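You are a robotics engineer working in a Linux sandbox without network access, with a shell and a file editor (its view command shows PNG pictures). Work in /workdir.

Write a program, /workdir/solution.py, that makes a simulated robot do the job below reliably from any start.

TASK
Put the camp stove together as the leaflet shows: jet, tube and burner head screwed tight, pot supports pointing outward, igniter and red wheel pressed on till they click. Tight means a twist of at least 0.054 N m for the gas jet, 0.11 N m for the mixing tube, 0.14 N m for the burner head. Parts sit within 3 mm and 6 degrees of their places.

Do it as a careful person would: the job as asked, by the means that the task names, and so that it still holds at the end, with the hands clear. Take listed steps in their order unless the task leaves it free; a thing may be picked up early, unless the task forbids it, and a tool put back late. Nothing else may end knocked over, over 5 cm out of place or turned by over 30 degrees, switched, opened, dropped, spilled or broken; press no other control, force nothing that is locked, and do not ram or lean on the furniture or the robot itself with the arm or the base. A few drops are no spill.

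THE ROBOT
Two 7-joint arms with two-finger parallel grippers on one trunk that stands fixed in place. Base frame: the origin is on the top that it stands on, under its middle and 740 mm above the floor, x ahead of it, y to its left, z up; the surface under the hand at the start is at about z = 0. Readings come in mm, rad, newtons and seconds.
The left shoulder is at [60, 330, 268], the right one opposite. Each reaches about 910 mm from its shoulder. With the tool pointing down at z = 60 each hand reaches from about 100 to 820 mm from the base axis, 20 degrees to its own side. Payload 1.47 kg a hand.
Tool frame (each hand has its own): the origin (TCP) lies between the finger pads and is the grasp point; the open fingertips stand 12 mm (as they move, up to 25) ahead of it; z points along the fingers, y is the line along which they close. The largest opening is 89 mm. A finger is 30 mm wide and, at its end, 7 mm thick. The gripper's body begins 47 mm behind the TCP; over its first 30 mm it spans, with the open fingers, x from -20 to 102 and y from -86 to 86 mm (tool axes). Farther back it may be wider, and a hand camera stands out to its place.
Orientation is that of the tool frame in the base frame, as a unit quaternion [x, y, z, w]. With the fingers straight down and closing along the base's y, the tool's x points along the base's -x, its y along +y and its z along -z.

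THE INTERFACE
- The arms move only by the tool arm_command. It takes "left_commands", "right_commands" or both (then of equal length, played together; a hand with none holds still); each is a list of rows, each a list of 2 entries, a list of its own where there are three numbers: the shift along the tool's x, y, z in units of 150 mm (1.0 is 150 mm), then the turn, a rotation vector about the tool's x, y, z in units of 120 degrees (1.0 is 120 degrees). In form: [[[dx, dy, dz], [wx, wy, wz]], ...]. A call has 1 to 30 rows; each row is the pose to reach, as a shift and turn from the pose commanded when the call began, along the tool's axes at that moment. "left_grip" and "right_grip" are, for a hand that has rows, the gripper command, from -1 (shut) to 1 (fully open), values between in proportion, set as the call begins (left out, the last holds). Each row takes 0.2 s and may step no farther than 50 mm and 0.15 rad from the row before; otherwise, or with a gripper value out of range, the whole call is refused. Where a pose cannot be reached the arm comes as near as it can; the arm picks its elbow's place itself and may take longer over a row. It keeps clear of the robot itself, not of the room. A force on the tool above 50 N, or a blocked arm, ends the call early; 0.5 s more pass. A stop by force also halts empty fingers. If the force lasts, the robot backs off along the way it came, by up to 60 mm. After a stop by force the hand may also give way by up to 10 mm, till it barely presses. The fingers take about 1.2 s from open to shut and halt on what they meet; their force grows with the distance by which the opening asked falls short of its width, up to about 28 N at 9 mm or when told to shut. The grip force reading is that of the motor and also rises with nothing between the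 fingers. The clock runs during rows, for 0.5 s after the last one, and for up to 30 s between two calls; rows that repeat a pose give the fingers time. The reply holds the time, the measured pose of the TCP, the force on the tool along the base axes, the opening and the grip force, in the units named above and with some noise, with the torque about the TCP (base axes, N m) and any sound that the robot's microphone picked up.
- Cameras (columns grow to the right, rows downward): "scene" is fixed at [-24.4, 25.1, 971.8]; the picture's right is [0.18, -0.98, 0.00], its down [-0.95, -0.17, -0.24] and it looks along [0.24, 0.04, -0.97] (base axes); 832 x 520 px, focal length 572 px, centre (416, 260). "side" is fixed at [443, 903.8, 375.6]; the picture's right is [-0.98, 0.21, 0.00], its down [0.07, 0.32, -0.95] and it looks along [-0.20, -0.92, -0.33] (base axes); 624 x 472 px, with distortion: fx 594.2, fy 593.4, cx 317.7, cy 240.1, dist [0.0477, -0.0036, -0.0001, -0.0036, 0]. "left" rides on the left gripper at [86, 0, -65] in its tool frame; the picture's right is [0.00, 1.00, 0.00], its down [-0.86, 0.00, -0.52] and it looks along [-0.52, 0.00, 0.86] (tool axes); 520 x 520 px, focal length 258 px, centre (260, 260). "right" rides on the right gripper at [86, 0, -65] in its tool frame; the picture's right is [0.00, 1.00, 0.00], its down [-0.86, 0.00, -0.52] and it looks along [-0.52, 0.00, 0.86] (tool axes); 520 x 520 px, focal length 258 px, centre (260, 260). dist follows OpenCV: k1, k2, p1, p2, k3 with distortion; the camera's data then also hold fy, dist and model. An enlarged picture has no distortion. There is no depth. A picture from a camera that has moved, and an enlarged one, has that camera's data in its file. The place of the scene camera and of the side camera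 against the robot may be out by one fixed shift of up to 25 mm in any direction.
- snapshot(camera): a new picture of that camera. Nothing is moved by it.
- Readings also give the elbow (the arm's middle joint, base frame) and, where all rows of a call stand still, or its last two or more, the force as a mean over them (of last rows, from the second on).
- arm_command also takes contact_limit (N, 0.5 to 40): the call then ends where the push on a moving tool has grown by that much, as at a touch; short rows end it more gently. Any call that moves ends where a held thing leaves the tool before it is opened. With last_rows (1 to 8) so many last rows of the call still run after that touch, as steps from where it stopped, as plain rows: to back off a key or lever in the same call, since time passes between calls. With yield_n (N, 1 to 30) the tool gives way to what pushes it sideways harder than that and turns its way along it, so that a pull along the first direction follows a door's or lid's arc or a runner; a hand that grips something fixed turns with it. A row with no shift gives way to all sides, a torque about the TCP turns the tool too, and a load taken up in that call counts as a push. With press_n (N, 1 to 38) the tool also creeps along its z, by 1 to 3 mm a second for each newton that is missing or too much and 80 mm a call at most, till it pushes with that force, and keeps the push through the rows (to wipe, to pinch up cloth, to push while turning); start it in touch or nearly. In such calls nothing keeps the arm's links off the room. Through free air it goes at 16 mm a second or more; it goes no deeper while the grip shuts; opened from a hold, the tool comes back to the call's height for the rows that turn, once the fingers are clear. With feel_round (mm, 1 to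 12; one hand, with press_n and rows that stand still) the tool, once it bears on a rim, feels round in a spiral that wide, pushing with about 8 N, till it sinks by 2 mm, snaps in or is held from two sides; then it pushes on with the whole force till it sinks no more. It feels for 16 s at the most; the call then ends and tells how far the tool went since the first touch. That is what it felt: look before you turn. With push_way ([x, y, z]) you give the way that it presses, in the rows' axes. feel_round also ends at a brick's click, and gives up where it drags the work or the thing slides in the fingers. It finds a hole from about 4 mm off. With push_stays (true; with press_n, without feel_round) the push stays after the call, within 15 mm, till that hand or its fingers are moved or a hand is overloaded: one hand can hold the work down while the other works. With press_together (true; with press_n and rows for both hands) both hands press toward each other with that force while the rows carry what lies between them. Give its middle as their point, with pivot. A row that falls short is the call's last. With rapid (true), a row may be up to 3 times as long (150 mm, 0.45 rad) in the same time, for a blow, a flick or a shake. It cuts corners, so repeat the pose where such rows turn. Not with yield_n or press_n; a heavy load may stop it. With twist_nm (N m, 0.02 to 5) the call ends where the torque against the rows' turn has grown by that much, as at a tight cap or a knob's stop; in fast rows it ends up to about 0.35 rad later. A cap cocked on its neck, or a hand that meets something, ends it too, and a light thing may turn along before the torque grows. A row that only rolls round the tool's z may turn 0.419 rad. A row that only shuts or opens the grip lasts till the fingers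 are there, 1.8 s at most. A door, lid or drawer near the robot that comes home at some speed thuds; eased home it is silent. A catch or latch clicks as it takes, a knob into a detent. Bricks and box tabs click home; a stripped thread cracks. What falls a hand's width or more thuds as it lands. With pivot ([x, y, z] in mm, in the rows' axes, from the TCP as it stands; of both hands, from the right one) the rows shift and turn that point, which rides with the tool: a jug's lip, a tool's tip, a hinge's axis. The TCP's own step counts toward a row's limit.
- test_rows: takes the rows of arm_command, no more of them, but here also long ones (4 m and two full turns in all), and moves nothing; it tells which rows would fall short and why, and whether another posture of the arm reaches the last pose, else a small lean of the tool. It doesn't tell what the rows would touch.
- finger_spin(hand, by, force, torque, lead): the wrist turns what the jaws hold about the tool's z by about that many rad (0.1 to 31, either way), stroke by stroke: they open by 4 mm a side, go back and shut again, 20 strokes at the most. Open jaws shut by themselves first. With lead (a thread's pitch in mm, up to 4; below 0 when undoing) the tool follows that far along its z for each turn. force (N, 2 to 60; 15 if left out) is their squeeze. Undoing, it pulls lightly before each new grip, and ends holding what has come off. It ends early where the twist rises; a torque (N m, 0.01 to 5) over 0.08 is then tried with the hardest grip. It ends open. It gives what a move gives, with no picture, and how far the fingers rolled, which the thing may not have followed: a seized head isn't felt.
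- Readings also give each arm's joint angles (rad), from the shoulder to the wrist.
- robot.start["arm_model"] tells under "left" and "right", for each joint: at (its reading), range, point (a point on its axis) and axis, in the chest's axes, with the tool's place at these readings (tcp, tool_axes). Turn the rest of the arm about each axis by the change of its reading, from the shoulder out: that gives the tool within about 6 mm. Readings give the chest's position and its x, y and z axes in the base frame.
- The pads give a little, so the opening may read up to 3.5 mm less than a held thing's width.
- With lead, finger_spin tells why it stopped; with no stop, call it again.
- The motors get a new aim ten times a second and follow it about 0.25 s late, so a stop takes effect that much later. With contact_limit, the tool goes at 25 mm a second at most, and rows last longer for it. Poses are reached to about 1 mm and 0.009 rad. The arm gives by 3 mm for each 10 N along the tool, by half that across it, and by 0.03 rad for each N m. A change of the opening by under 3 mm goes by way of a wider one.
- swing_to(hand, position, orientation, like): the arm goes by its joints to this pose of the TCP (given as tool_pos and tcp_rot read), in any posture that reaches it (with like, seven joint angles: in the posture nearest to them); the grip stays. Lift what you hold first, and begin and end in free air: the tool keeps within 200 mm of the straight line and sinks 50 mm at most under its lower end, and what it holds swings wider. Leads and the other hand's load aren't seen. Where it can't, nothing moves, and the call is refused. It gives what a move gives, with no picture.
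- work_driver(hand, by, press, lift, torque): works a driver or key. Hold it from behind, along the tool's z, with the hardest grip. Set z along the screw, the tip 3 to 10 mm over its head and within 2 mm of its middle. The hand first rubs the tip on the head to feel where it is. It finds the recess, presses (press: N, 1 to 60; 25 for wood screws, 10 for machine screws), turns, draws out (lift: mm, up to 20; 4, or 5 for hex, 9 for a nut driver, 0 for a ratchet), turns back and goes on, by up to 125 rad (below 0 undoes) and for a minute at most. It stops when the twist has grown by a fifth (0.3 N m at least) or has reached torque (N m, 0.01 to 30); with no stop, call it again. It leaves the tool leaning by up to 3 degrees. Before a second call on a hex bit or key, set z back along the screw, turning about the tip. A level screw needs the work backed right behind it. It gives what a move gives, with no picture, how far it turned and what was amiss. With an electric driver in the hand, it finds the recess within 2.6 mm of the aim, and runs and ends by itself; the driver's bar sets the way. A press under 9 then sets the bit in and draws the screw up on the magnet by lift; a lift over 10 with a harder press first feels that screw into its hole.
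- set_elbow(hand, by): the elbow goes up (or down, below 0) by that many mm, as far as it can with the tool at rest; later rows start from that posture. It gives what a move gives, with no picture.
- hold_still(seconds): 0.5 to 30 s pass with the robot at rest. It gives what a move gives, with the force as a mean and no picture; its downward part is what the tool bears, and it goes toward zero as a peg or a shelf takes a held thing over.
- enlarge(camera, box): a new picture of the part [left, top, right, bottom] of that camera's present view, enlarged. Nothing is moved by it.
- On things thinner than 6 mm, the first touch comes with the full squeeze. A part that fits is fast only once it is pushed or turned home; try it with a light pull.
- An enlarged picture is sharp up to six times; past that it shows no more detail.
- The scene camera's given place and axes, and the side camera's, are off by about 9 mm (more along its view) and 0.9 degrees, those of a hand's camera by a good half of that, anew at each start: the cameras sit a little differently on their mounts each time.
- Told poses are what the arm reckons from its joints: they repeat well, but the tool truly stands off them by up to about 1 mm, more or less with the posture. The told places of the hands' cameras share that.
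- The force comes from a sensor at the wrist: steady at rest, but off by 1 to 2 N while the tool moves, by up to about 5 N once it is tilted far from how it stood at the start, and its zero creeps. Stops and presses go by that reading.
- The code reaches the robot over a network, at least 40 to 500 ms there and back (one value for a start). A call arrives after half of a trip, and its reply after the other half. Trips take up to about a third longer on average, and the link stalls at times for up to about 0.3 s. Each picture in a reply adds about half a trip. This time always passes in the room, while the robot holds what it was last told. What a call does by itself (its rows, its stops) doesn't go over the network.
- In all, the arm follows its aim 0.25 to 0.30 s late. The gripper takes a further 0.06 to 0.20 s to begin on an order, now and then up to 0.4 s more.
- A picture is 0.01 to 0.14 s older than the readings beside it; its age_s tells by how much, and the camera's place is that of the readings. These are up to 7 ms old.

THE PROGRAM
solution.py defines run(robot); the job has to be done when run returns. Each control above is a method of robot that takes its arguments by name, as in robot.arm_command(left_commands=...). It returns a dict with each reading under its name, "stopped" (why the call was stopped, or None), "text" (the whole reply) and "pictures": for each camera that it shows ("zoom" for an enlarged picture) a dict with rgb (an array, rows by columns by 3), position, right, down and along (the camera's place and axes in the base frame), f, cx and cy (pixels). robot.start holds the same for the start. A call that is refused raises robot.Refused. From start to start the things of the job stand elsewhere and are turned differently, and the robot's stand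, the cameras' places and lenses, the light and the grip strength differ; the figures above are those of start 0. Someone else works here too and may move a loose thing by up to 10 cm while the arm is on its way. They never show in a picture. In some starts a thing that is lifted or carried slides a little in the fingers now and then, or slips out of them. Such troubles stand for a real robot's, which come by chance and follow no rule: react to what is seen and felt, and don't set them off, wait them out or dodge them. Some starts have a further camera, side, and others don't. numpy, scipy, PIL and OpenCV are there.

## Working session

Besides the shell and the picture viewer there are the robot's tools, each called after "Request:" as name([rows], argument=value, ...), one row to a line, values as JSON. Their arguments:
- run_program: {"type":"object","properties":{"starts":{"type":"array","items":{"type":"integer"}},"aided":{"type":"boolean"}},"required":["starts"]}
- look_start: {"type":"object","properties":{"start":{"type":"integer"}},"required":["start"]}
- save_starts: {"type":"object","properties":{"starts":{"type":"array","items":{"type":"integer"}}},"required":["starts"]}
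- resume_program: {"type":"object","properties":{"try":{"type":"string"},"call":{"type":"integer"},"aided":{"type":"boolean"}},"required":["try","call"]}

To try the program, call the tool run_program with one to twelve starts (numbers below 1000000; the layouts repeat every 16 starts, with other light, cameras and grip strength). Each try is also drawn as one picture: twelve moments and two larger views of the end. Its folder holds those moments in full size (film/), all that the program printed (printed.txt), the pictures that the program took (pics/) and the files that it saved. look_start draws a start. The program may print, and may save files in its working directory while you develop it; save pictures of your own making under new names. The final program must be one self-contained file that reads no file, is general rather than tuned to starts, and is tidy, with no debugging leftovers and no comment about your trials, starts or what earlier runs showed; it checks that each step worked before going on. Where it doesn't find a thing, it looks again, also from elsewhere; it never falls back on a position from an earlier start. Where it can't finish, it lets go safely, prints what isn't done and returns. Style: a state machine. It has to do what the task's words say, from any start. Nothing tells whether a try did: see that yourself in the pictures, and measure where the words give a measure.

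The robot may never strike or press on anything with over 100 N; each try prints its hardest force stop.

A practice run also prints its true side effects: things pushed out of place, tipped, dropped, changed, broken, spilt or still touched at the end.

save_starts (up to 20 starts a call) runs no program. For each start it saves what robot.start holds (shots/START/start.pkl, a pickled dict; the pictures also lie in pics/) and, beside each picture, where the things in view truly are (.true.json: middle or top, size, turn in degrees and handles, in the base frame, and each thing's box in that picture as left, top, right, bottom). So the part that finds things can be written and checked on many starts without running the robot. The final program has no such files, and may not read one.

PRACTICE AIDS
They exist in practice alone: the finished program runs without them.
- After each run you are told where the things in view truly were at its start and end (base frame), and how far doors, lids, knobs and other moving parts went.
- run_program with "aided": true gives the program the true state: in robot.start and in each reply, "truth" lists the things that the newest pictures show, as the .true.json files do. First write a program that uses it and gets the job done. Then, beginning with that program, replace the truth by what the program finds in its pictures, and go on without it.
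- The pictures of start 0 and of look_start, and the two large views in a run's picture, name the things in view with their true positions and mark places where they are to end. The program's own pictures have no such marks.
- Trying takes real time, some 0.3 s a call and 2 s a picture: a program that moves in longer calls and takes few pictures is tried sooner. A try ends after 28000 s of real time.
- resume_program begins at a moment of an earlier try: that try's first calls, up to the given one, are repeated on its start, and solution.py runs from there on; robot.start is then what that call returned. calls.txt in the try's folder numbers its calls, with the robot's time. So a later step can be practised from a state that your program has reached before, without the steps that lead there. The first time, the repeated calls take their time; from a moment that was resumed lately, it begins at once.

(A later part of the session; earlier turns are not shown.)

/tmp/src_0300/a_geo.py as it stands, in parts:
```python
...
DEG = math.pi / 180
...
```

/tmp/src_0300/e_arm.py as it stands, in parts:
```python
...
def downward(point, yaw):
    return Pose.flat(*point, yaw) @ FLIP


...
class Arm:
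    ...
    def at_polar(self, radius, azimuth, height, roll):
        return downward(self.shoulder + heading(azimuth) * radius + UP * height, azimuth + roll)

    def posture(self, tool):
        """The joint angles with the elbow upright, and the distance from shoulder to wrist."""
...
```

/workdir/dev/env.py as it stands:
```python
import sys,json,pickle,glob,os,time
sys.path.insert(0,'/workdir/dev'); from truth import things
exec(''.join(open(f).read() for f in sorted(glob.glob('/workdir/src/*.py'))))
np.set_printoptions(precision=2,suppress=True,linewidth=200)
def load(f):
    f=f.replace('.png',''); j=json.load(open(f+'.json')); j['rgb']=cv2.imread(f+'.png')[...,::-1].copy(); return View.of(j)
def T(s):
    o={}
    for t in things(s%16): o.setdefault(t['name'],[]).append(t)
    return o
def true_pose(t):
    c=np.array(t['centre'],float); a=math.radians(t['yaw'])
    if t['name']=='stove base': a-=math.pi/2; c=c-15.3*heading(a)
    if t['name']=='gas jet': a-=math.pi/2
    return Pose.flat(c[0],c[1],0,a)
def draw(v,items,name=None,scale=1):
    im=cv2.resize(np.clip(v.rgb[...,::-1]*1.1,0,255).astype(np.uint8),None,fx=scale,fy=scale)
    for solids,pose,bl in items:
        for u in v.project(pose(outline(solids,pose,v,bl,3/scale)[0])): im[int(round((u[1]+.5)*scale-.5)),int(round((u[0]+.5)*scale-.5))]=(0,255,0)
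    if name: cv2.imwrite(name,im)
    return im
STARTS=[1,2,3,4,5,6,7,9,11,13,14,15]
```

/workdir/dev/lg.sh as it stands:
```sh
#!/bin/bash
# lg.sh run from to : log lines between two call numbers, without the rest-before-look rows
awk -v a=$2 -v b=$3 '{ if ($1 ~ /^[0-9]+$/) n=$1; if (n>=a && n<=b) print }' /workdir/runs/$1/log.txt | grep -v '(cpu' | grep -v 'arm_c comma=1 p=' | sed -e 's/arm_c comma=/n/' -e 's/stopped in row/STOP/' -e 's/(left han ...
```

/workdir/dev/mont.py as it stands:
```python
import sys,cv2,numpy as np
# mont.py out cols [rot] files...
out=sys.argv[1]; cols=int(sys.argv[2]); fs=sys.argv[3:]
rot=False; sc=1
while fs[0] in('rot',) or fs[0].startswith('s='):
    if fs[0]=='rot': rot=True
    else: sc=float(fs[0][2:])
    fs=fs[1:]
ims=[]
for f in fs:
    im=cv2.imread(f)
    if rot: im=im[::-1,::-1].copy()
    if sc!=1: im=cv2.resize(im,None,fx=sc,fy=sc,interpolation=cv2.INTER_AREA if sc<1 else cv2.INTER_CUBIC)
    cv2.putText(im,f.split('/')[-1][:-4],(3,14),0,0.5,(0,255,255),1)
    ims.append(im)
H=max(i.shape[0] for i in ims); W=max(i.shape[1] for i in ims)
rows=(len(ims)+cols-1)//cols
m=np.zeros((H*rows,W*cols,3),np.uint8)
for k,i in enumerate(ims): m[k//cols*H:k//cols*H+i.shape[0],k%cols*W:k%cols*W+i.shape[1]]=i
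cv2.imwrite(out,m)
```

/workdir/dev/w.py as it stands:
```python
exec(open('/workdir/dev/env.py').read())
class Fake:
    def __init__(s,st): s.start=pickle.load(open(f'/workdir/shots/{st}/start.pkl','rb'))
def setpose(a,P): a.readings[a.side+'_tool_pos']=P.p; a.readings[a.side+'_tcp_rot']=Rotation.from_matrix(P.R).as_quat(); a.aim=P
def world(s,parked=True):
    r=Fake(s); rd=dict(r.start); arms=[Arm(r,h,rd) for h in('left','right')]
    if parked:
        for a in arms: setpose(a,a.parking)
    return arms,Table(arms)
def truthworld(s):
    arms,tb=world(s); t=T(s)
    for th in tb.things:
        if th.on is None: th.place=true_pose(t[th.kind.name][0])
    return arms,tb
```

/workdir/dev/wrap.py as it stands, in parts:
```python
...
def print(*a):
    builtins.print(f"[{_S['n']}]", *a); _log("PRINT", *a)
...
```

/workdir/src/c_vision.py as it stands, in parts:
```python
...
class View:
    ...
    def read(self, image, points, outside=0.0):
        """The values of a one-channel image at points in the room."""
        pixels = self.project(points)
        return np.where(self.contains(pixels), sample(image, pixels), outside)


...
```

Request:
run_program(starts=[103,114], aided=true)

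```text
start 103: the program ran to its end; ended at 711 s after 526 calls; force stops 0; side effects: none; picture: runs/025_start103/film.png
truly, at the start (base frame, mm): stove base middle [275.0, 114.0, 17.0], turned 83.0 degrees; air collar middle [475.0, 196.0, 9.0], turned 77.0 degrees; wind guard middle [260.0, 413.0, 7.0], turned -158.0 degrees; pot support middle [210.0, -128.0, 56.0], turned -93.0 degrees; pot support middle [258.0, -131.0, 56.0], turned -93.0 degrees; pot support middle [306.0, -134.0, 56.0], turned -93.0 degrees; pot support middle [354.0, -136.0, 56.0], turned -93.0 degrees; gas jet middle [220.0, 229.0, 8.0], turned 0.0 degrees; mixing tube middle [263.0, 264.0, 29.0], turned -4.0 degrees; burner head middle [73.0, 71.0, 16.0], turned -99.0 degrees; igniter middle [358.0, -249.0, 31.0], turned 141.0 degrees; valve wheel middle [174.0, -13.0, 9.0], turned -23.0 degrees; leaflet middle [635.0, 172.0, 133.0], turned -96.0 degrees; slotted rest middle [282.0, -131.0, 14.0], turned -93.0 degrees; peg block middle [340.0, -38.0, 11.0], turned -90.0 degrees
truly, at the end (base frame, mm): stove base middle [274.0, 114.0, 17.0], turned 83.0 degrees; air collar middle [259.0, 116.0, 23.0], turned 115.0 degrees; wind guard middle [258.0, 117.0, 66.0], turned 148.0 degrees; pot support middle [206.0, 75.0, 58.0], turned -142.0 degrees; pot support middle [310.0, 156.0, 58.0], turned 37.0 degrees; pot support middle [218.0, 169.0, 58.0], turned 127.0 degrees; pot support middle [299.0, 64.0, 58.0], turned -53.0 degrees; gas jet middle [259.0, 116.0, 34.0], turned -142.0 degrees; mixing tube middle [259.0, 116.0, 43.0], turned 153.0 degrees; burner head middle [259.0, 116.0, 77.0], turned -74.0 degrees; igniter middle [213.0, 122.0, 46.0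], turned -152.0 degrees; valve wheel middle [350.0, 105.0, 31.0], turned -12.0 degrees
[88] gas jet: 0.16 N m after 3.01 turns
[94] gas jet: 0.8 mm high, 0.5 mm aside, leaning by 0.1 degrees
[150] mixing tube: 0.19 N m after 3.01 turns
[156] mixing tube: -0.1 mm high, 0.0 mm aside, leaning by 0.0 degrees
[188] air collar: 0.3 mm high, 0.1 mm aside, leaning by 0.6 degrees
[217] wind guard: -0.2 mm high, 0.2 mm aside, leaning by 0.1 degrees
[263] burner head: 0.26 N m after 3.03 turns
[269] burner head: -0.5 mm high, 0.2 mm aside, leaning by 0.0 degrees
[306] igniter: -0.2 mm high, 0.0 mm aside, leaning by 0.0 degrees
[339] pot support: -0.1 mm high, 1.1 mm aside, leaning by 3.4 degrees
[373] pot support: -0.2 mm high, 0.1 mm aside, leaning by 1.7 degrees
[406] pot support: -0.1 mm high, 0.4 mm aside, leaning by 0.3 degrees
[440] pot support: -0.4 mm high, 1.1 mm aside, leaning by 2.4 degrees
[484] valve wheel: -0.1 mm high, 0.3 mm aside, leaning by 0.1 degrees
[526] The stove is put together.
clock 710.8 calls 526

start 114: the program ran to its end; ended at 1041 s after 727 calls; force stops 0; side effects: none; picture: runs/025_start114/film.png
truly, at the start (base frame, mm): stove base middle [153.0, 100.0, 17.0], turned -7.0 degrees; air collar middle [410.0, 40.0, 9.0], turned 121.0 degrees; wind guard middle [394.0, 287.0, 7.0], turned 37.0 degrees; pot support middle [167.0, -166.0, 56.0], turned -92.0 degrees; pot support middle [215.0, -168.0, 56.0], turned -92.0 degrees; pot support middle [263.0, -170.0, 56.0], turned -92.0 degrees; pot support middle [311.0, -172.0, 56.0], turned -92.0 degrees; gas jet middle [76.0, -76.0, 8.0], turned 19.0 degrees; mixing tube middle [355.0, 184.0, 29.0], turned -28.0 degrees; burner head middle [148.0, 251.0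, 16.0], turned -178.0 degrees; igniter middle [299.0, -263.0, 31.0], turned 27.0 degrees; valve wheel middle [327.0, 74.0, 9.0], turned 139.0 degrees; peg block middle [290.0, -88.0, 11.0], turned -90.0 degrees; leaflet middle [570.0, 56.0, 133.0], turned -93.0 degrees; slotted rest middle [239.0, -168.0, 14.0], turned -92.0 degrees
truly, at the end (base frame, mm): stove base middle [152.0, 100.0, 17.0], turned -10.0 degrees; air collar middle [155.0, 115.0, 23.0], turned -158.0 degrees; wind guard middle [155.0, 116.0, 66.0], turned 65.0 degrees; pot support middle [193.0, 61.0, 58.0], turned -55.0 degrees; pot support middle [103.0, 78.0, 58.0], turned -145.0 degrees; pot support middle [117.0, 171.0, 58.0], turned 125.0 degrees; pot support middle [210.0, 154.0, 58.0], turned 35.0 degrees; gas jet middle [155.0, 116.0, 34.0], turned -40.0 degrees; mixing tube middle [155.0, 116.0, 43.0], turned 52.0 degrees; burner head middle [155.0, 116.0, 77.0], turned -66.0 degrees; igniter middle [163.0, 161.0, 46.0], turned 110.0 degrees; valve wheel middle [139.0, 25.0, 31.0], turned 159.0 degrees
[37] aim: the arm fell short
[90] gas jet: 0.22 N m after 3.01 turns
[97] gas jet: 0.8 mm high, 0.5 mm aside, leaning by 0.1 degrees
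[149] mixing tube: 0.19 N m after 2.99 turns
[155] mixing tube: 0.0 mm high, 0.2 mm aside, leaning by 0.1 degrees
[186] air collar: 0.3 mm high, 0.6 mm aside, leaning by 0.4 degrees
[215] wind guard: -0.1 mm high, 0.2 mm aside, leaning by 0.1 degrees
[293] burner head: 0.27 N m after 3.06 turns
[300] burner head: -0.3 mm high, 0.1 mm aside, leaning by 0.1 degrees
[356] lower: the arm fell short
[369] lower: the arm fell short
[382] lower: the arm fell short
[395] lower: the arm fell short
[410] lower: the arm fell short
[423] lower: the arm fell short
[436] lower: the arm fell short
[450] lower: the arm fell short
[463] lower: the arm fell short
[476] lower: the arm fell short
[489] lower: the arm fell short
[515] igniter: 0.7 mm high, 0.4 mm aside, leaning by 0.1 degrees
[551] pot support: 0.1 mm high, 0.7 mm aside, leaning by 2.9 degrees
[584] pot support: -0.1 mm high, 0.7 mm aside, leaning by 0.1 degrees
[616] pot support: 0.1 mm high, 0.6 mm aside, leaning by 3.9 degrees
[650] pot support: 0.0 mm high, 0.6 mm aside, leaning by 3.9 degrees
[685] valve wheel: 0.5 mm high, 0.4 mm aside, leaning by 0.3 degrees
[727] The stove is put together.
clock 1040.9 calls 727
```

```bash
cd /workdir; bash dev/lg.sh 025_start114 28 42; bash dev/lg.sh 025_start114 335 372; bash dev/lg.sh 025_start114 486 512
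```

```text
 [29] fit stove base q=0.90 p=[162.3 113.7 4. ] yaw=-96.9 tilt=0.7 moved=[16.1 -5.8 26.1] ERR=[7.2 -1.5 5.2]
 [29] fit stove base q=0.90 p=[162.3 113.7 4. ] yaw=-96.9 tilt=0.8 moved=[2.6 -1.6 7.4] ERR=[7.2 -1.5 5.2]
== NEXT effort=1
== APPROACH effort=2
 pick gas jet left cost=37.0 p=[74.2 -82.1 28.1] r=412 roll=-6 lean=0
 31 t=57 r swing p=[294.6 -279.5 479.8] yaw=102 tilt=0.1 F=[0. 0.1 0. ] Tz=-0.010 w=88.9 j7=-90 j3=0 
 32 t=60 l swing p=[73.8 -82.1 200.2] yaw=-94 tilt=0.3 F=[0.4 0. 0.1] Tz=0.000 w=88.9 j7=-7 j3=3 
 33 t=61 l n1 grip=1.0 p=[74.3 -82. 200.3] yaw=-94 tilt=0.3 F=[0.2 0. 0. ] Tz=-0.010 w=88.9 j7=-7 j3=3 
 [35] seen: gas jet [75.1 -75.9] ERR=[-0.9 0.1 -0. ] | missing: []
== AIM gas jet effort=3
 pick gas jet left cost=67.7 p=[72.1 -86.6 28.3] r=417 roll=-17 lean=5
 36 t=64 l n2 p=[72.5 -85.4 200.2] yaw=-99 tilt=2.0 F=[0.3 0.3 0. ] Tz=0.010 w=88.9 j7=-10 j3=3 
PRINT aim: the arm fell short
== RECOVER gas jet effort=4
== NEXT gas jet effort=5
== APPROACH gas jet effort=6
 pick gas jet right cost=78.1 p=[72.1 -86.6 28.3] r=244 roll=167 lean=5
 39 t=69 l swing p=[280.7 423.7 479.9] yaw=-67 tilt=0.3 F=[0. 0.4 -0.1] Tz=0.010 w=88.9 j7=-89 j3=-1 
 40 t=72 r swing p=[71.2 -88.9 199.4] yaw=-106 tilt=4.8 F=[-0.1 0. 0.1] Tz=0.000 w=88.9 j7=-165 j3=-0 
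 41 t=73 r n1 grip=1.0 p=[71.5 -88.9 199.6] yaw=-106 tilt=4.7 F=[0.2 -0.3 -0.3] Tz=0.000 w=88.9 j7=-165 j3=-0 
 [43] seen: gas jet [75.7 -76.4] ERR=[-0.3 -0.4 -0. ] | missing: []
== AIM gas jet effort=7
 pick gas jet right cost=72.7 p=[73.2 -87.2 28.3] r=243 roll=170 lean=5
 [336] fit igniter q=0.91 p=[399.4 -79.8 0. ] yaw=0.0 tilt=0.0 moved=[-0. -0.4 0. ] ERR=[-1.5 0.2 2.5]
 pick igniter left cost=18.6 p=[395.9 -76.2 44.1] r=527 roll=5 lean=0
== GRASP igniter effort=10
 338 t=541 l n6 conta=8 p=[395.6 -76.1 44.1] yaw=-45 tilt=0.0 F=[0.5 0.1 0.9] Tz=-0.010 w=32.5 j7=6 j3=1 
 339 t=542 l n1 grip=-1.0 p=[395.6 -76. 44.1] yaw=-45 tilt=0.0 F=[0.6 0.3 0.8] Tz=-0.010 w=17.7 j7=6 j3=1 
 340 t=544 l n5 p=[395.7 -76.5 74.5] yaw=-45 tilt=0.0 F=[0.5 0.5 0.6] Tz=-0.020 w=17.7 j7=6 j3=1 
 [342] fit igniter q=0.80 p=[398.9 -79.6 29.5] yaw=0.0 tilt=0.3 moved=[-0.6 0.7 -0.9] ERR=[-1.9 0.3 3. ]
== CARRY igniter effort=11
 343 t=547 l n3 p=[395.8 -75.9 200.4] yaw=-45 tilt=0.0 F=[0.5 0.5 0.8] Tz=0.000 w=17.7 j7=6 j3=2 
 344 t=549 l swing p=[163.2 166.4 199.5] yaw=-100 tilt=0.2 F=[0.7 0.5 0.8] Tz=0.010 w=17.7 j7=-42 j3=1 
 345 t=550 l n2 p=[163. 165.7 154.8] yaw=-99 tilt=0.2 F=[0.4 0.7 0.9] Tz=0.000 w=17.7 j7=-42 j3=1 
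 [347] fit igniter q=0.91 p=[161.7 160.8 110.7] yaw=-54.5 tilt=0.4 moved=[-0.5 -0.3 0.4] ERR=[-0.3 0.5 2.2]
 [349] fit stove base q=0.84 p=[155. 115.4 -0. ] yaw=-99.5 tilt=0.1 moved=[0.6 -0.5 -0. ] ERR=[0.5 0.3 1.2]
== LOWER igniter effort=12
 351 t=558 l n16 conta=5 p=[163.5 165.8 78.7] yaw=-100 tilt=0.2 F=[0.3 0.8 0.5] Tz=-0.010 w=17.7 j7=-56 j3=22 
 [353] fit stove base q=0.87 p=[155. 115.3 -0. ] yaw=-99.6 tilt=0.1 moved=[-0. -0.1 -0. ] ERR=[0.5 0.2 1.3]
 355 t=562 l n11 conta=4 p=[163.5 165.8 76.5] yaw=-99 tilt=0.2 F=[0.5 0.8 0.7] Tz=0.000 w=17.7 j7=-58 j3=24 
 356 t=563 l n11 conta=4 p=[163.5 165.8 76.4] yaw=-99 tilt=0.2 F=[0.5 0.8 0.7] Tz=0.000 w=17.7 j7=-58 j3=24 
PRINT lower: the arm fell short
== RECOVER igniter effort=13
 357 t=565 l n7 p=[163.4 166.8 200.3] yaw=-99 tilt=0.2 F=[0.5 0.5 0.3] Tz=-0.020 w=17.7 j7=-57 j3=16 
== CARRY igniter effort=14
 358 t=566 l n3 p=[165. 166.1 153. ] yaw=-115 tilt=0.6 F=[0.2 1. 0.4] Tz=0.000 w=17.7 j7=-70 j3=15 
 [360] fit igniter q=0.86 p=[162.7 161. 109.8] yaw=-69.6 tilt=0.0 moved=[0.2 -0. 0.3] ERR=[-0.3 0. 2.3]
 [362] fit stove base q=0.83 p=[155.1 115.4 0.1] yaw=-99.5 tilt=0.1 moved=[0. 0.1 0.1] ERR=[0.5 0.3 1.3]
== LOWER igniter effort=15
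 364 t=574 l n15 conta=5 p=[165.1 166.1 78.5] yaw=-115 tilt=0.7 F=[0.4 0.6 1.1] Tz=-0.010 w=17.7 j7=-72 j3=22 
 [366] fit stove base q=0.89 p=[154.9 115.2 0.2] yaw=-99.6 tilt=0.1 moved=[-0.2 -0.2 0.2] ERR=[0.3 0.1 1.4]
 368 t=577 l n11 conta=4 p=[165.1 165.8 76.8] yaw=-114 tilt=0.8 F=[0.4 0.6 0.8] Tz=-0.010 w=17.7 j7=-74 j3=24 
 369 t=578 l n11 conta=4 p=[165.1 165.8 76.8] yaw=-114 tilt=0.8 F=[0.5 0.8 0.6] Tz=0.000 w=17.7 j7=-74 j3=24 
PRINT lower: the arm fell short
== RECOVER igniter effort=16
 370 t=580 l n7 p=[164.8 165.8 199.8] yaw=-114 tilt=0.6 F=[0.6 0.3 0.5] Tz=-0.010 w=17.7 j7=-74 j3=16 
== CARRY igniter effort=17
 371 t=582 l n3 p=[163.5 166.2 153.6] yaw=-100 tilt=0.4 F=[0.4 0.8 0.6] Tz=0.000 w=17.7 j7=-61 j3=22 
 [373] fit igniter q=0.89 p=[162.3 160.7 109.7] yaw=-54.6 tilt=0.1 moved=[-0.2 -0.2 -0.2] ERR=[-0.6 0.7 2.2]
 488 t=724 l n11 conta=4 p=[165.3 165.9 77.4] yaw=-115 tilt=0.7 F=[0.2 0.6 0.5] Tz=-0.010 w=17.2 j7=-74 j3=23 
 489 t=726 l n8 conta=4 p=[165.3 165.9 77.4] yaw=-115 tilt=0.7 F=[0.2 0.6 0.6] Tz=-0.010 w=17.2 j7=-74 j3=23 
PRINT lower: the arm fell short
== RECOVER igniter effort=43
 490 t=728 l n7 p=[164.8 166.9 200.7] yaw=-115 tilt=0.7 F=[0.5 0.6 1.1] Tz=-0.020 w=17.2 j7=-74 j3=16 
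== CARRY igniter effort=44
 [493] fit igniter q=0.93 p=[161.8 160.7 107.3] yaw=-69.3 tilt=0.1 moved=[-0. 0.3 -2.9] ERR=[-0.2 0.7 2.8]
 [495] fit stove base q=0.84 p=[154.9 115.3 0. ] yaw=-99.6 tilt=0.1 moved=[0.1 -0. 0. ] ERR=[0.4 0.2 1.3]
== LOWER igniter effort=45
 497 t=736 l n15 conta=5 p=[164.3 166. 87.4] yaw=-114 tilt=0.7 F=[0.7 0.5 0.8] Tz=-0.010 w=17.2 j7=-74 j3=23 
 [499] fit stove base q=0.89 p=[155.1 115.3 -0.1] yaw=-99.6 tilt=0.0 moved=[0.1 0. -0.1] ERR=[0.5 0.2 1.2]
 501 t=740 l n2 p=[165. 165.3 85.4] yaw=-114 tilt=0.7 F=[0.6 0.3 1.2] Tz=-0.010 w=17.2 j7=-74 j3=24 
 502 t=743 l n11 conta=4 p=[165.5 165.3 79.7] yaw=-114 tilt=0.8 F=[0.4 1.1 1.3] Tz=-0.020 w=17.2 j7=-13 j3=-65 STOP 5 touch
 503 t=744 l n15 conta=5 p=[165.6 165.4 79.6] yaw=-115 tilt=0.8 F=[0.6 1.1 1.5] Tz=-0.010 w=17.2 j7=-13 j3=-65 STOP 3 touch
 505 t=746 l n1 conta=3 p=[165.3 165.5 81.5] yaw=-114 tilt=0.8 F=[0.4 0.5 0.9] Tz=-0.030 w=17.2 j7=-13 j3=-65 
 506 t=747 l n2 p=[166.4 165.7 81.5] yaw=-114 tilt=0.8 F=[0.4 0.6 1. ] Tz=-0.010 w=17.2 j7=-13 j3=-65 
 507 t=748 l n2 p=[166.4 165.7 81.4] yaw=-114 tilt=0.8 F=[0.3 0.5 1.1] Tz=-0.020 w=17.2 j7=-13 j3=-65 
 508 t=750 l n9 conta=4 p=[165.3 166.4 78.8] yaw=-115 tilt=0.8 F=[0. 0.4 1. ] Tz=-0.010 w=17.2 j7=-14 j3=-65 STOP 4 touch
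 509 t=754 l n14 conta=5 p=[165.2 166.3 66.9] yaw=-115 tilt=0.8 F=[-0.1 0.6 -0.4] Tz=-0.030 w=17.2 j7=-13 j3=-69 STOP 14 touch
== PRESS igniter effort=46
 510 t=755 l n1 grip=-0.42 p=[165.7 166.5 67.9] yaw=-115 tilt=0.8 F=[0.2 0.6 0.9] Tz=-0.010 w=26.5 j7=-14 j3=-69 
== CHECK igniter effort=47
 511 t=756 l n4 p=[166.5 166.9 129.4] yaw=-115 tilt=0.8 F=[0.3 0.5 0.9] Tz=-0.040 w=26.5 j7=-14 j3=-52 
 [513] fit stove base q=0.85 p=[154.7 115.6 0.1] yaw=-99.8 tilt=0.1 moved=[-0.4 0.3 0.1] ERR=[0. 0.5 1.4]
```

```bash
cd /workdir; ls runs | grep 022; python3 - <<'EOF'
import json,glob,math
for d in sorted(glob.glob('/workdir/runs/022_start*/drops.json')):
    for r in json.load(open(d)):
        t=r['truth']
        if t['name']=='pot support':
            b=r['base']
            print(d.split('/')[-2], t['centre'], t['tilt'], t['yaw'], 'from base %.0f'%math.hypot(t['centre'][0]-b[0],t['centre'][1]-b[1]), len(r['looks']))
EOF
grep -h -B3 "has left the fingers" runs/0{18,19,20,21,23,24,25}_*/log.txt | grep -v '(cpu' | cut -c1-150 | grep -v '^==' | grep -v '^ *\[' | head -80
```

```text
022_start11
022_start12
022_start3
022_start8
022_start12 [309.0, -87.0, 12.0] 90 -142.0 from base 165 2
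022_start12 [377.0, -235.0, 12.0] 90 -28.0 from base 328 2
022_start12 [261.0, -148.0, 2.0] 90 -96.0 from base 216 2
022_start12 [293.0, -134.0, 4.0] 91 -113.0 from base 206 2
022_start3 [95.0, -167.0, 12.0] 90 -161.0 from base 283 0
022_start3 [182.0, -173.0, 12.0] 90 -161.0 from base 238 2
022_start3 [263.0, -162.0, 2.0] 90 -130.0 from base 204 2
022_start8 [173.0, -211.0, 12.0] 90 -150.0 from base 321 0
022_start8 [262.0, -194.0, 12.0] 90 -4.0 from base 273 2
022_start8 [302.0, -93.0, 8.0] 81 -143.0 from base 167 2
  106 t=157 l arm_c comma=3 p=[261.2 261.8 200.5] yaw=-120 tilt=9.9 F=[ 0.   0.  -0.9] Tz=-0.010 w=28.8 j7=-108 j3=-8  
  107 t=161 l swing  p=[274.  195.1 206.2] yaw=-0 tilt=10.0 F=[-0.5  0.2  0.2] Tz=-0.010 w=0.0 j7=36 j3=5 stopped (left hand): the held thing left the
PRINT carry: the mixing tube has left the fingers
--
  202 t=355 l arm_c comma=3 p=[486.4 376.  180.2] yaw=-90 tilt=0.3 F=[-0.1  0.   0.2] Tz=0.000 w=55.9 j7=-96 j3=-1  
  203 t=356 l swing  p=[485.4 372.6 180.5] yaw=-90 tilt=0.3 F=[-0.3 -0.6  0.4] Tz=0.010 w=0.0 j7=-96 j3=-1 stopped (left hand): the held thing left th
PRINT carry: the wind guard has left the fingers
--
  174 t=277 l arm_c comma=5 p=[413.3 154.7  58.9] yaw=15 tilt=0.3 F=[-0.4 -0.1  0.6] Tz=-0.010 w=13.5 j7=42 j3=4  
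  175 t=278 l arm_c comma=1 p=[413.4 154.8  58.7] yaw=15 tilt=0.3 F=[-0.1  0.   0.6] Tz=-0.010 w=0.0 j7=42 j3=4 stopped in row 1 (left hand): the held
PRINT grasp: the air collar has left the fingers
--
  349 t=517 r arm_c comma=3 p=[ 209.9 -125.7  252.5] yaw=86 tilt=1.9 F=[-0.1 -0.5 -0.1] Tz=0.000 w=3.2 j7=-35 j3=1  
  350 t=519 r swing  p=[208.2  80.2 252.4] yaw=35 tilt=0.3 F=[-0.1 -0.2  0.2] Tz=0.010 w=0.0 j7=35 j3=3 stopped (right hand): the held thing left the 
PRINT carry: the pot support has left the fingers
--
  225 t=408 l arm_c comma=3 p=[429.3 124.7 193.4] yaw=-60 tilt=0.3 F=[-0.1  0.3  0.3] Tz=-0.010 w=17.9 j7=-31 j3=2  ['heard: thud']
  226 t=409 l swing  p=[429.3 124.6 193.2] yaw=-60 tilt=0.2 F=[-0.1 -0.1  0.2] Tz=0.010 w=0.0 j7=-31 j3=2 stopped (left hand): the held thing left the
PRINT carry: the burner head has left the fingers
--
  300 t=536 l swing  p=[485.6 478.1 194.1] yaw=-60 tilt=0.1 F=[ 0.1 -0.1  0.1] Tz=0.000 w=38.4 j7=-79 j3=-0  
  301 t=537 l swing  p=[485.5 478.2 193.8] yaw=-60 tilt=0.1 F=[ 0.  -0.1  0.2] Tz=0.000 w=0.0 j7=-79 j3=-0 stopped (left hand): the held thing left th
PRINT carry: the burner head has left the fingers
--
  319 t=565 l arm_c comma=3 p=[484.2 478.1 194.6] yaw=-60 tilt=0.1 F=[ 0.1 -0.3 -0.4] Tz=0.000 w=39.1 j7=-79 j3=-1  
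  320 t=568 l swing  p=[399.8 208.6 208.5] yaw=21 tilt=0.5 F=[-0.4 -0.6  0.1] Tz=-0.010 w=0.0 j7=41 j3=-0 stopped (left hand): the held thing left the
PRINT carry: the burner head has left the fingers
--
  375 t=659 l arm_c comma=3 p=[371.1 459.9 194.4] yaw=30 tilt=0.1 F=[0.1 0.  0. ] Tz=0.000 w=0.0 j7=31 j3=-46 stopped in row 3 (left hand): the held t
PRINT carry: the burner head has left the fingersgrep: runs/018_*/log.txt: No such file or directory
grep: runs/020_*/log.txt: No such file or directory
grep: runs/021_*/log.txt: No such file or directory
```

```bash
cd /workdir; ls runs | sed 's/_start.*//' | uniq -c | tr '\n' ' '; echo; for d in runs/*_start13; do echo $d; head -c 1500 $d/printed.txt; done | head -70; cat dev/x3.py
```

```text
      1 002       1 003       1 004       1 005       1 006       1 007       1 008       1 009       1 010       1 011       1 012       1 013       1 014       1 015      12 016       3 017       1 018      12 019       1 021       4 022       6 023       8 024       2 025 
runs/016_start13
start 13
q l t 7.6 [290.2 263.8 480.1] yaw -106 err [-0.43  0.21  0.1 ] [-0.09 -0.07  0.04] F [0.3, 0.3, 0.0] T [-0.05, 0.05, 0.0] w 88.7 0.0 q [0.295, -0.63, -0.005, 1.847, -0.005, 1.927, -1.564] []
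q r t 7.6 [ 223.1 -505.8  479.8] yaw 43 err [-0.15  0.12 -0.2 ] [-0.23  0.28 -0.06] F [0.3, 0.1, -0.2] T [-0.01, 0.04, -0.01] w 88.7 0.0 q [-0.813, -0.635, -0.007, 1.852, 0.0, 1.922, -1.567] []
runs/021_start13
0 0 230:ok(1) 215:ok(1) 200:ok(1) 185:ok(1) 170:z30:_the_shoulder)(1) 155:z70:_the_shoulder)(0)
0 60 230:ok(1) 215:ok(1) 200:ok(1) 185:ok(1) 170:z30:_the_shoulder)(0) 155:z70:_the_shoulder)(1)
0 -60 230:ok(1) 215:ok(1) 200:ok(1) 185:ok(1) 170:z30:_the_shoulder)(1) 155:z70:_the_shoulder)(1)
0 120 230:ok(0) 215:ok(0) 200:ok(0) 185:ok(1) 170:z30:_the_shoulder)(1) 155:z70:_the_shoulder)(1)
0 -120 230:ok(1) 215:ok(1) 200:ok(1) 185:ok(1) 170:z30:_the_shoulder)(1) 155:z70:_the_shoulder)(0)
0 160 230:ok(1) 215:ok(1) 200:z30:_the_shoulder)(1) 185:z80:_the_shoulder)(1)
-10 0 200:ok(0) 185:ok(0) 170:ok(0) 155:ok(0) 140:ok(0) 125:z30:_the_shoulder)(0) 110:z110:e_robot's_body(0)
-10 45 200:ok(0) 185:ok(1) 170:ok(1) 155:ok(0) 140:z30:e_robot's_body(0) 125:z110:e_robot's_body(0)
-10 -45 200:ok(0) 185:ok(0) 170:ok(1) 155:ok(0) 140:z20:e_robot's_body(0) 125:z50:_the_shoulder)(1)
-17 0 179:ok(0) 164:ok(0) 149:ok(0) 134:ok(0) 119:ok(0) 104:ok(0)
-17 45 179:ok(1) 164:ok(0) 149:ok(1) 134:ok(0) 119:z90:e_robot's_body(0) 104:X
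-17 -45 179:ok(0) 164:ok(1) 149:ok(1) 134:ok(1) 119:z90:e_robot's_body(1) 104:X
-24 0 158:ok(1) 143:ok(1) 128:ok(1) 113:ok(1) 98:ok(0)
-24 45 158:ok(0) 143:ok(1) 128:z90:e_robot's_body(0) 113:z170:e_robot's_body(0)
-24 -45 158:ok(1) 143:ok(1) 128:ok(1) 113:z90:e_robot's_body(0) 98:X
-31 0 137:ok(1) 122:ok(0) 107:ok(0) 92:ok(0)
-31 45 137:ok(0) 122:z90:e_robot's_body(0) 107:z210:e_robot's_body(0)
-31 -45 137:ok(0) 122:z90:e_robot's_body(1) 107:z210:e_robot's_body(1)
17 160 179
def run(robot):
    job = Job(robot)
    L, R = job.arms
    for a in job.arms: job.park(a)
    def descend(arm, top, lean, radius, roll, az):
        goal = arm.at_polar(radius, az * DEG, top, roll * DEG) @ Pose.turn(y=lean * DEG)
        try:
            arm.swing(goal)
        except Blocked as e:
            return "X"
        rows = []
        zs = list(range(top - 20, 9, -10))
        for z in zs:
            way = (arm.aim.inverse() @ goal.at_height(z)).vector()
            rows.append([(way[:3] / 150).tolist(), (way[3:] / (120 * DEG)).tolist()])
        text = robot.test_rows(**{f"{arm.side}_commands": rows})["text"]
        dq = np.abs(np.array(arm.reading("joint angles")) - arm.posture(goal)[0]).max() / DEG
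        if "every row" in text: return f"ok({dq:.0f})"
        import re
        k = int(re.search(r"\(row (\d+)", text).group(1))
        why = re.search(r"\(row \d+: ([^;]*)", text).group(1)
        return f"z{zs[k-1]}:{why[-14:].replace(' ','_')}({dq:.0f})"
    for lean, rolls in ((0, (0, 60, -60, 120, -120, 160)), (-10, (0, 45, -45)), (-17, (0, 45, -45)), (-24, (0, 45, -45)), (-31, (0, 45, -45)), (17, (160, -140)), (24, (160, -140))):
        for roll in rolls:
            out = []
            for radius in range(230 + int(-abs(lean) * 3), 89, -15):
                out.append(f"{radius}:" + descend(L, 230, lean, radius, roll, -20))
                if "ok" not in out[-1] and len(out) > 1 and "ok" not in out[-2]: break
            print(lean, roll, " ".join(out))
    for lean in (60, 70, 85):
        for roll in (0, 30, 60, 90, 120, 150, -90):
            print(lean, roll, " ".join(f"{radius}:" + descend(L, 260, lean, radius, roll, -20) for radius in ((500, 600) if roll < 40 else (280, 380, 500))))
```

```bash
cd /workdir; cat > /tmp/p.py <<'EOF'
exec(open('/workdir/dev/w.py').read())
arms,tb=truthworld(2); L=arms[0]
print(L.shoulder)
for z in (200,154,78,45):
    t=downward((163.5,165.8,z),-100*DEG+math.pi*0)
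    t=L.at_polar(194,-58*DEG,z,-42*DEG); j,s=L.posture(t); print(z,j/DEG,s)
t=L.at_polar(185,-20*DEG,30,0); j,s=L.posture(t); print(j/DEG,s)
print(Fake(2).start['arm_model']['left']['range'])
EOF
python3 /tmp/p.py; grep -E "^  (34[45]|351|35[56]|50[123]|509) " runs/025_start114/log.txt | cut -c1-250; grep -E "^ *(355|356|502)\b" runs/025_start114/calls.txt | cut -c1-400; cat > /tmp/m.py <<'EOF'
import cv2,glob
fs=sorted(glob.glob('/workdir/runs/025_start114/film/*'))
print(fs)
EOF
python3 /tmp/m.py
```

```text
[ 60. 330.   0.]
200 [ 58.   -61.71   0.   165.46   0.    76.25 -42.  ] 214.39449619801343
154 [ 58.   -60.26   0.   172.51   0.    67.75 -42.  ] 177.80044994318772
78 [ 58.   -48.93   0.   181.59   0.    47.35 -42.  ] 131.04579352272245
45 [ 58.   -38.03   0.   183.7    0.    34.33 -42.  ] 120.41594578792296
[ 20.   -35.33   0.   185.94   0.    29.39  -0.  ] 109.37092849564732
[[-3.05433, 3.05433], [-2.02458, 2.05949], [-3.05433, 3.05433], [-0.05236, 3.15905], [-3.05433, 3.05433], [-1.65806, 3.10669], [-3.05433, 3.05433]]
  344 t=549 l swing  p=[163.2 166.4 199.5] yaw=-100 tilt=0.2 F=[0.7 0.5 0.8] Tz=0.010 w=17.7 j7=-42 j3=1  
  345 t=550 l arm_c comma=2 p=[163.  165.7 154.8] yaw=-99 tilt=0.2 F=[0.4 0.7 0.9] Tz=0.000 w=17.7 j7=-42 j3=1  
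  351 t=558 l arm_c comma=16 conta=5 p=[163.5 165.8  78.7] yaw=-100 tilt=0.2 F=[0.3 0.8 0.5] Tz=-0.010 w=17.7 j7=-56 j3=22  
  355 t=562 l arm_c comma=11 conta=4 p=[163.5 165.8  76.5] yaw=-99 tilt=0.2 F=[0.5 0.8 0.7] Tz=0.000 w=17.7 j7=-58 j3=24  
  356 t=563 l arm_c comma=11 conta=4 p=[163.5 165.8  76.4] yaw=-99 tilt=0.2 F=[0.5 0.8 0.7] Tz=0.000 w=17.7 j7=-58 j3=24  
  501 t=740 l arm_c comma=2 p=[165.  165.3  85.4] yaw=-114 tilt=0.7 F=[0.6 0.3 1.2] Tz=-0.010 w=17.2 j7=-74 j3=24  
  502 t=743 l arm_c comma=11 conta=4 p=[165.5 165.3  79.7] yaw=-114 tilt=0.8 F=[0.4 1.1 1.3] Tz=-0.020 w=17.2 j7=-13 j3=-65 stopped in row 5 (left hand): the force on the tool changed by as much as was asked; the c 
  503 t=744 l arm_c comma=15 conta=5 p=[165.6 165.4  79.6] yaw=-115 tilt=0.8 F=[0.6 1.1 1.5] Tz=-0.010 w=17.2 j7=-13 j3=-65 stopped in row 3 (left hand): the force on the tool changed by as much as was asked; the c 
  509 t=754 l arm_c comma=14 conta=5 p=[165.2 166.3  66.9] yaw=-115 tilt=0.8 F=[-0.1  0.6 -0.4] Tz=-0.030 w=17.2 j7=-13 j3=-69 stopped in row 14 (left hand): the force on the tool changed by as much as was asked; the  ['heard: snap']
355 561.5 s arm_command
356 562.6 s arm_command
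502 743.0 s arm_command
['/workdir/runs/025_start114/film/00_0s.png', '/workdir/runs/025_start114/film/01_39s.png', '/workdir/runs/025_start114/film/02_82s.png', '/workdir/runs/025_start114/film/03_119s.png', '/workdir/runs/025_start114/film/04_172s.png', '/workdir/runs/025_start114/film/05_240s.png', '/workdir/runs/025_start114/film/06_373s.png', '/workdir/runs/025_start114/film/07_514s.png', '/workdir/runs/025_start114/film/08_667s.png', '/workdir/runs/025_start114/film/09_783s.png', '/workdir/runs/025_start114/film/10_916s.png', '/workdir/runs/025_start114/film/11_1041s.png']
```

View /workdir/runs/025_start114/film.png

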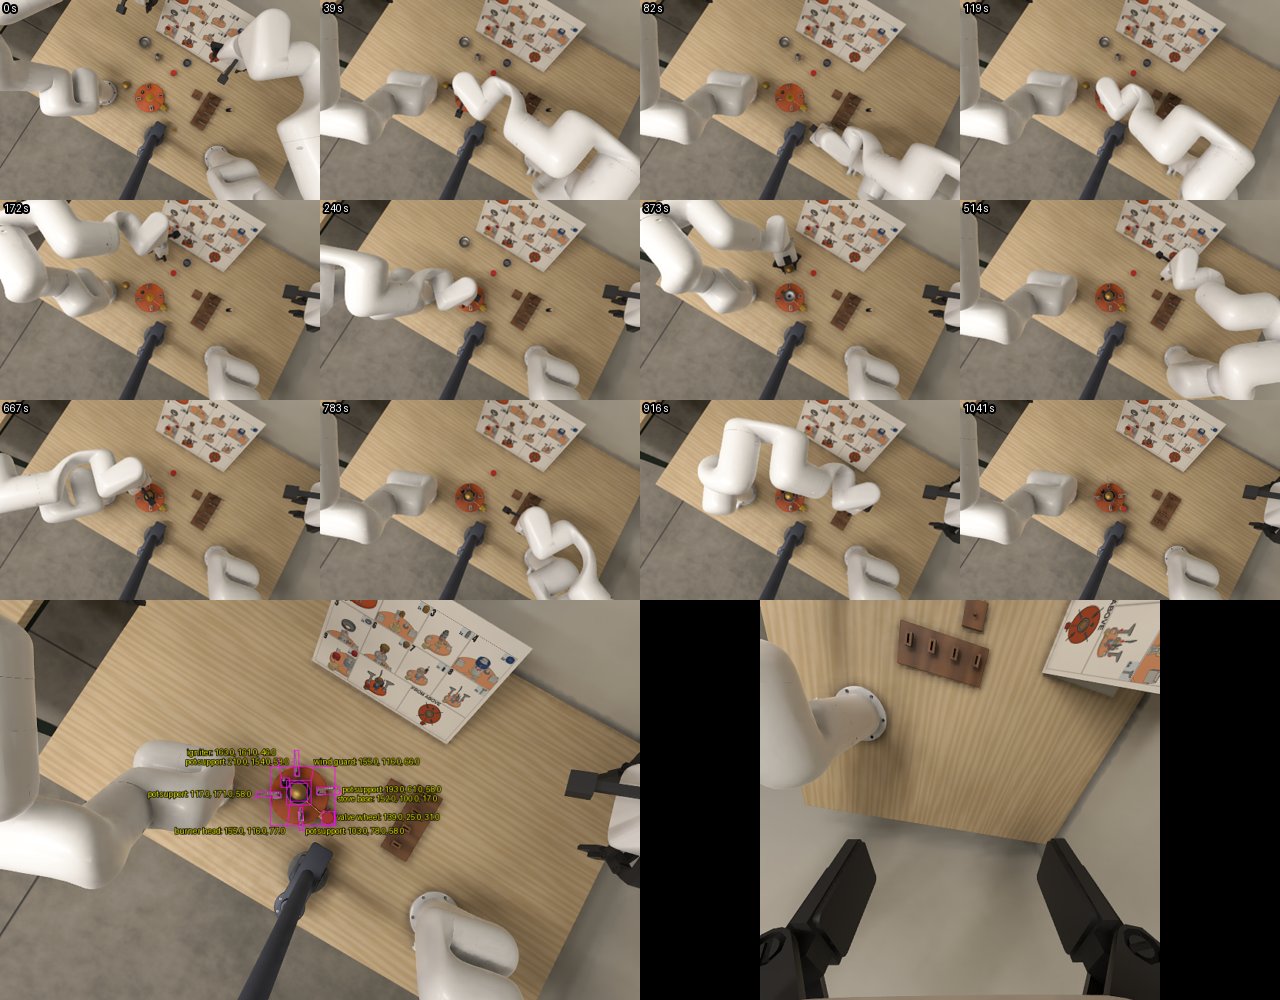

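```bash
cd /workdir; python3 - <<'EOF'
import json,glob,math,os
fs=[]
for d in sorted(glob.glob('/workdir/runs/022_start*/drops.json')):
    for r in json.load(open(d)):
        t=r['truth']
        if t['name']=='pot support' and r['looks']:
            fs+= [os.path.dirname(d)+'/'+l['name']+'.png' for l in r['looks']]
print(len(fs)); os.system('python3 dev/mont.py /tmp/m.png 4 s=0.62 '+' '.join(fs))
EOF
grep -h "   pick " runs/0{19,23,24,25}_*/log.txt | awk '{for(i=1;i<=NF;i++) if($i ~ /^r=/){r=substr($i,3); if(r+0<222) print}}' | sed 's/p=\[.*\]//' | sort | uniq | head -40
```

```text
16
   pick air collar left cost=27.2  r=109 roll=6 lean=24
   pick air collar left cost=27.5  r=121 roll=-12 lean=24
   pick air collar left cost=27.7  r=121 roll=-11 lean=24
   pick air collar left cost=28.7  r=108 roll=5 lean=24
   pick air collar left cost=30.8  r=122 roll=-13 lean=17
   pick air collar right cost=23.9  r=122 roll=-6 lean=17
   pick air collar right cost=24.0  r=122 roll=-6 lean=17
   pick air collar right cost=24.3  r=122 roll=9 lean=17
   pick air collar right cost=25.7  r=121 roll=-6 lean=17
   pick air collar right cost=25.7  r=121 roll=-7 lean=17
   pick air collar right cost=26.3  r=125 roll=-6 lean=24
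   pick air collar right cost=26.5  r=125 roll=-6 lean=24
   pick air collar right cost=32.6  r=117 roll=-23 lean=31
   pick burner head left cost=16.4  r=192 roll=-25 lean=0
   pick burner head left cost=22.9  r=212 roll=-10 lean=10
   pick burner head left cost=23.6  r=172 roll=-6 lean=10
   pick burner head left cost=23.6  r=173 roll=-6 lean=10
   pick burner head left cost=23.7  r=190 roll=-25 lean=10
   pick burner head left cost=23.8  r=212 roll=-10 lean=10
   pick burner head left cost=24.4  r=173 roll=-6 lean=10
   pick burner head left cost=24.4  r=190 roll=-26 lean=10
   pick burner head left cost=77.8  r=122 roll=12 lean=24
   pick burner head left cost=77.8  r=123 roll=12 lean=24
   pick burner head left cost=77.9  r=122 roll=12 lean=24
   pick burner head left cost=77.9  r=123 roll=12 lean=24
   pick burner head left cost=78.3  r=120 roll=9 lean=24
   pick burner head left cost=78.5  r=120 roll=9 lean=24
   pick gas jet left cost=18.9  r=206 roll=-23 lean=0
   pick gas jet left cost=19.2  r=205 roll=-23 lean=0
   pick gas jet left cost=22.3  r=203 roll=-24 lean=10
   pick gas jet left cost=22.4  r=204 roll=-28 lean=10
   pick gas jet left cost=23.8  r=190 roll=-89 lean=10
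   pick gas jet left cost=23.9  r=190 roll=-90 lean=10
   pick gas jet left cost=24.2  r=190 roll=-89 lean=10
   pick gas jet left cost=24.7  r=204 roll=-10 lean=0
   pick gas jet left cost=25.0  r=189 roll=-93 lean=10
   pick gas jet left cost=26.6  r=167 roll=-10 lean=17
   pick gas jet left cost=27.0  r=188 roll=-148 lean=10
   pick gas jet left cost=27.3  r=168 roll=-4 lean=17
   pick gas jet left cost=28.3  r=202 roll=-27 lean=10
```

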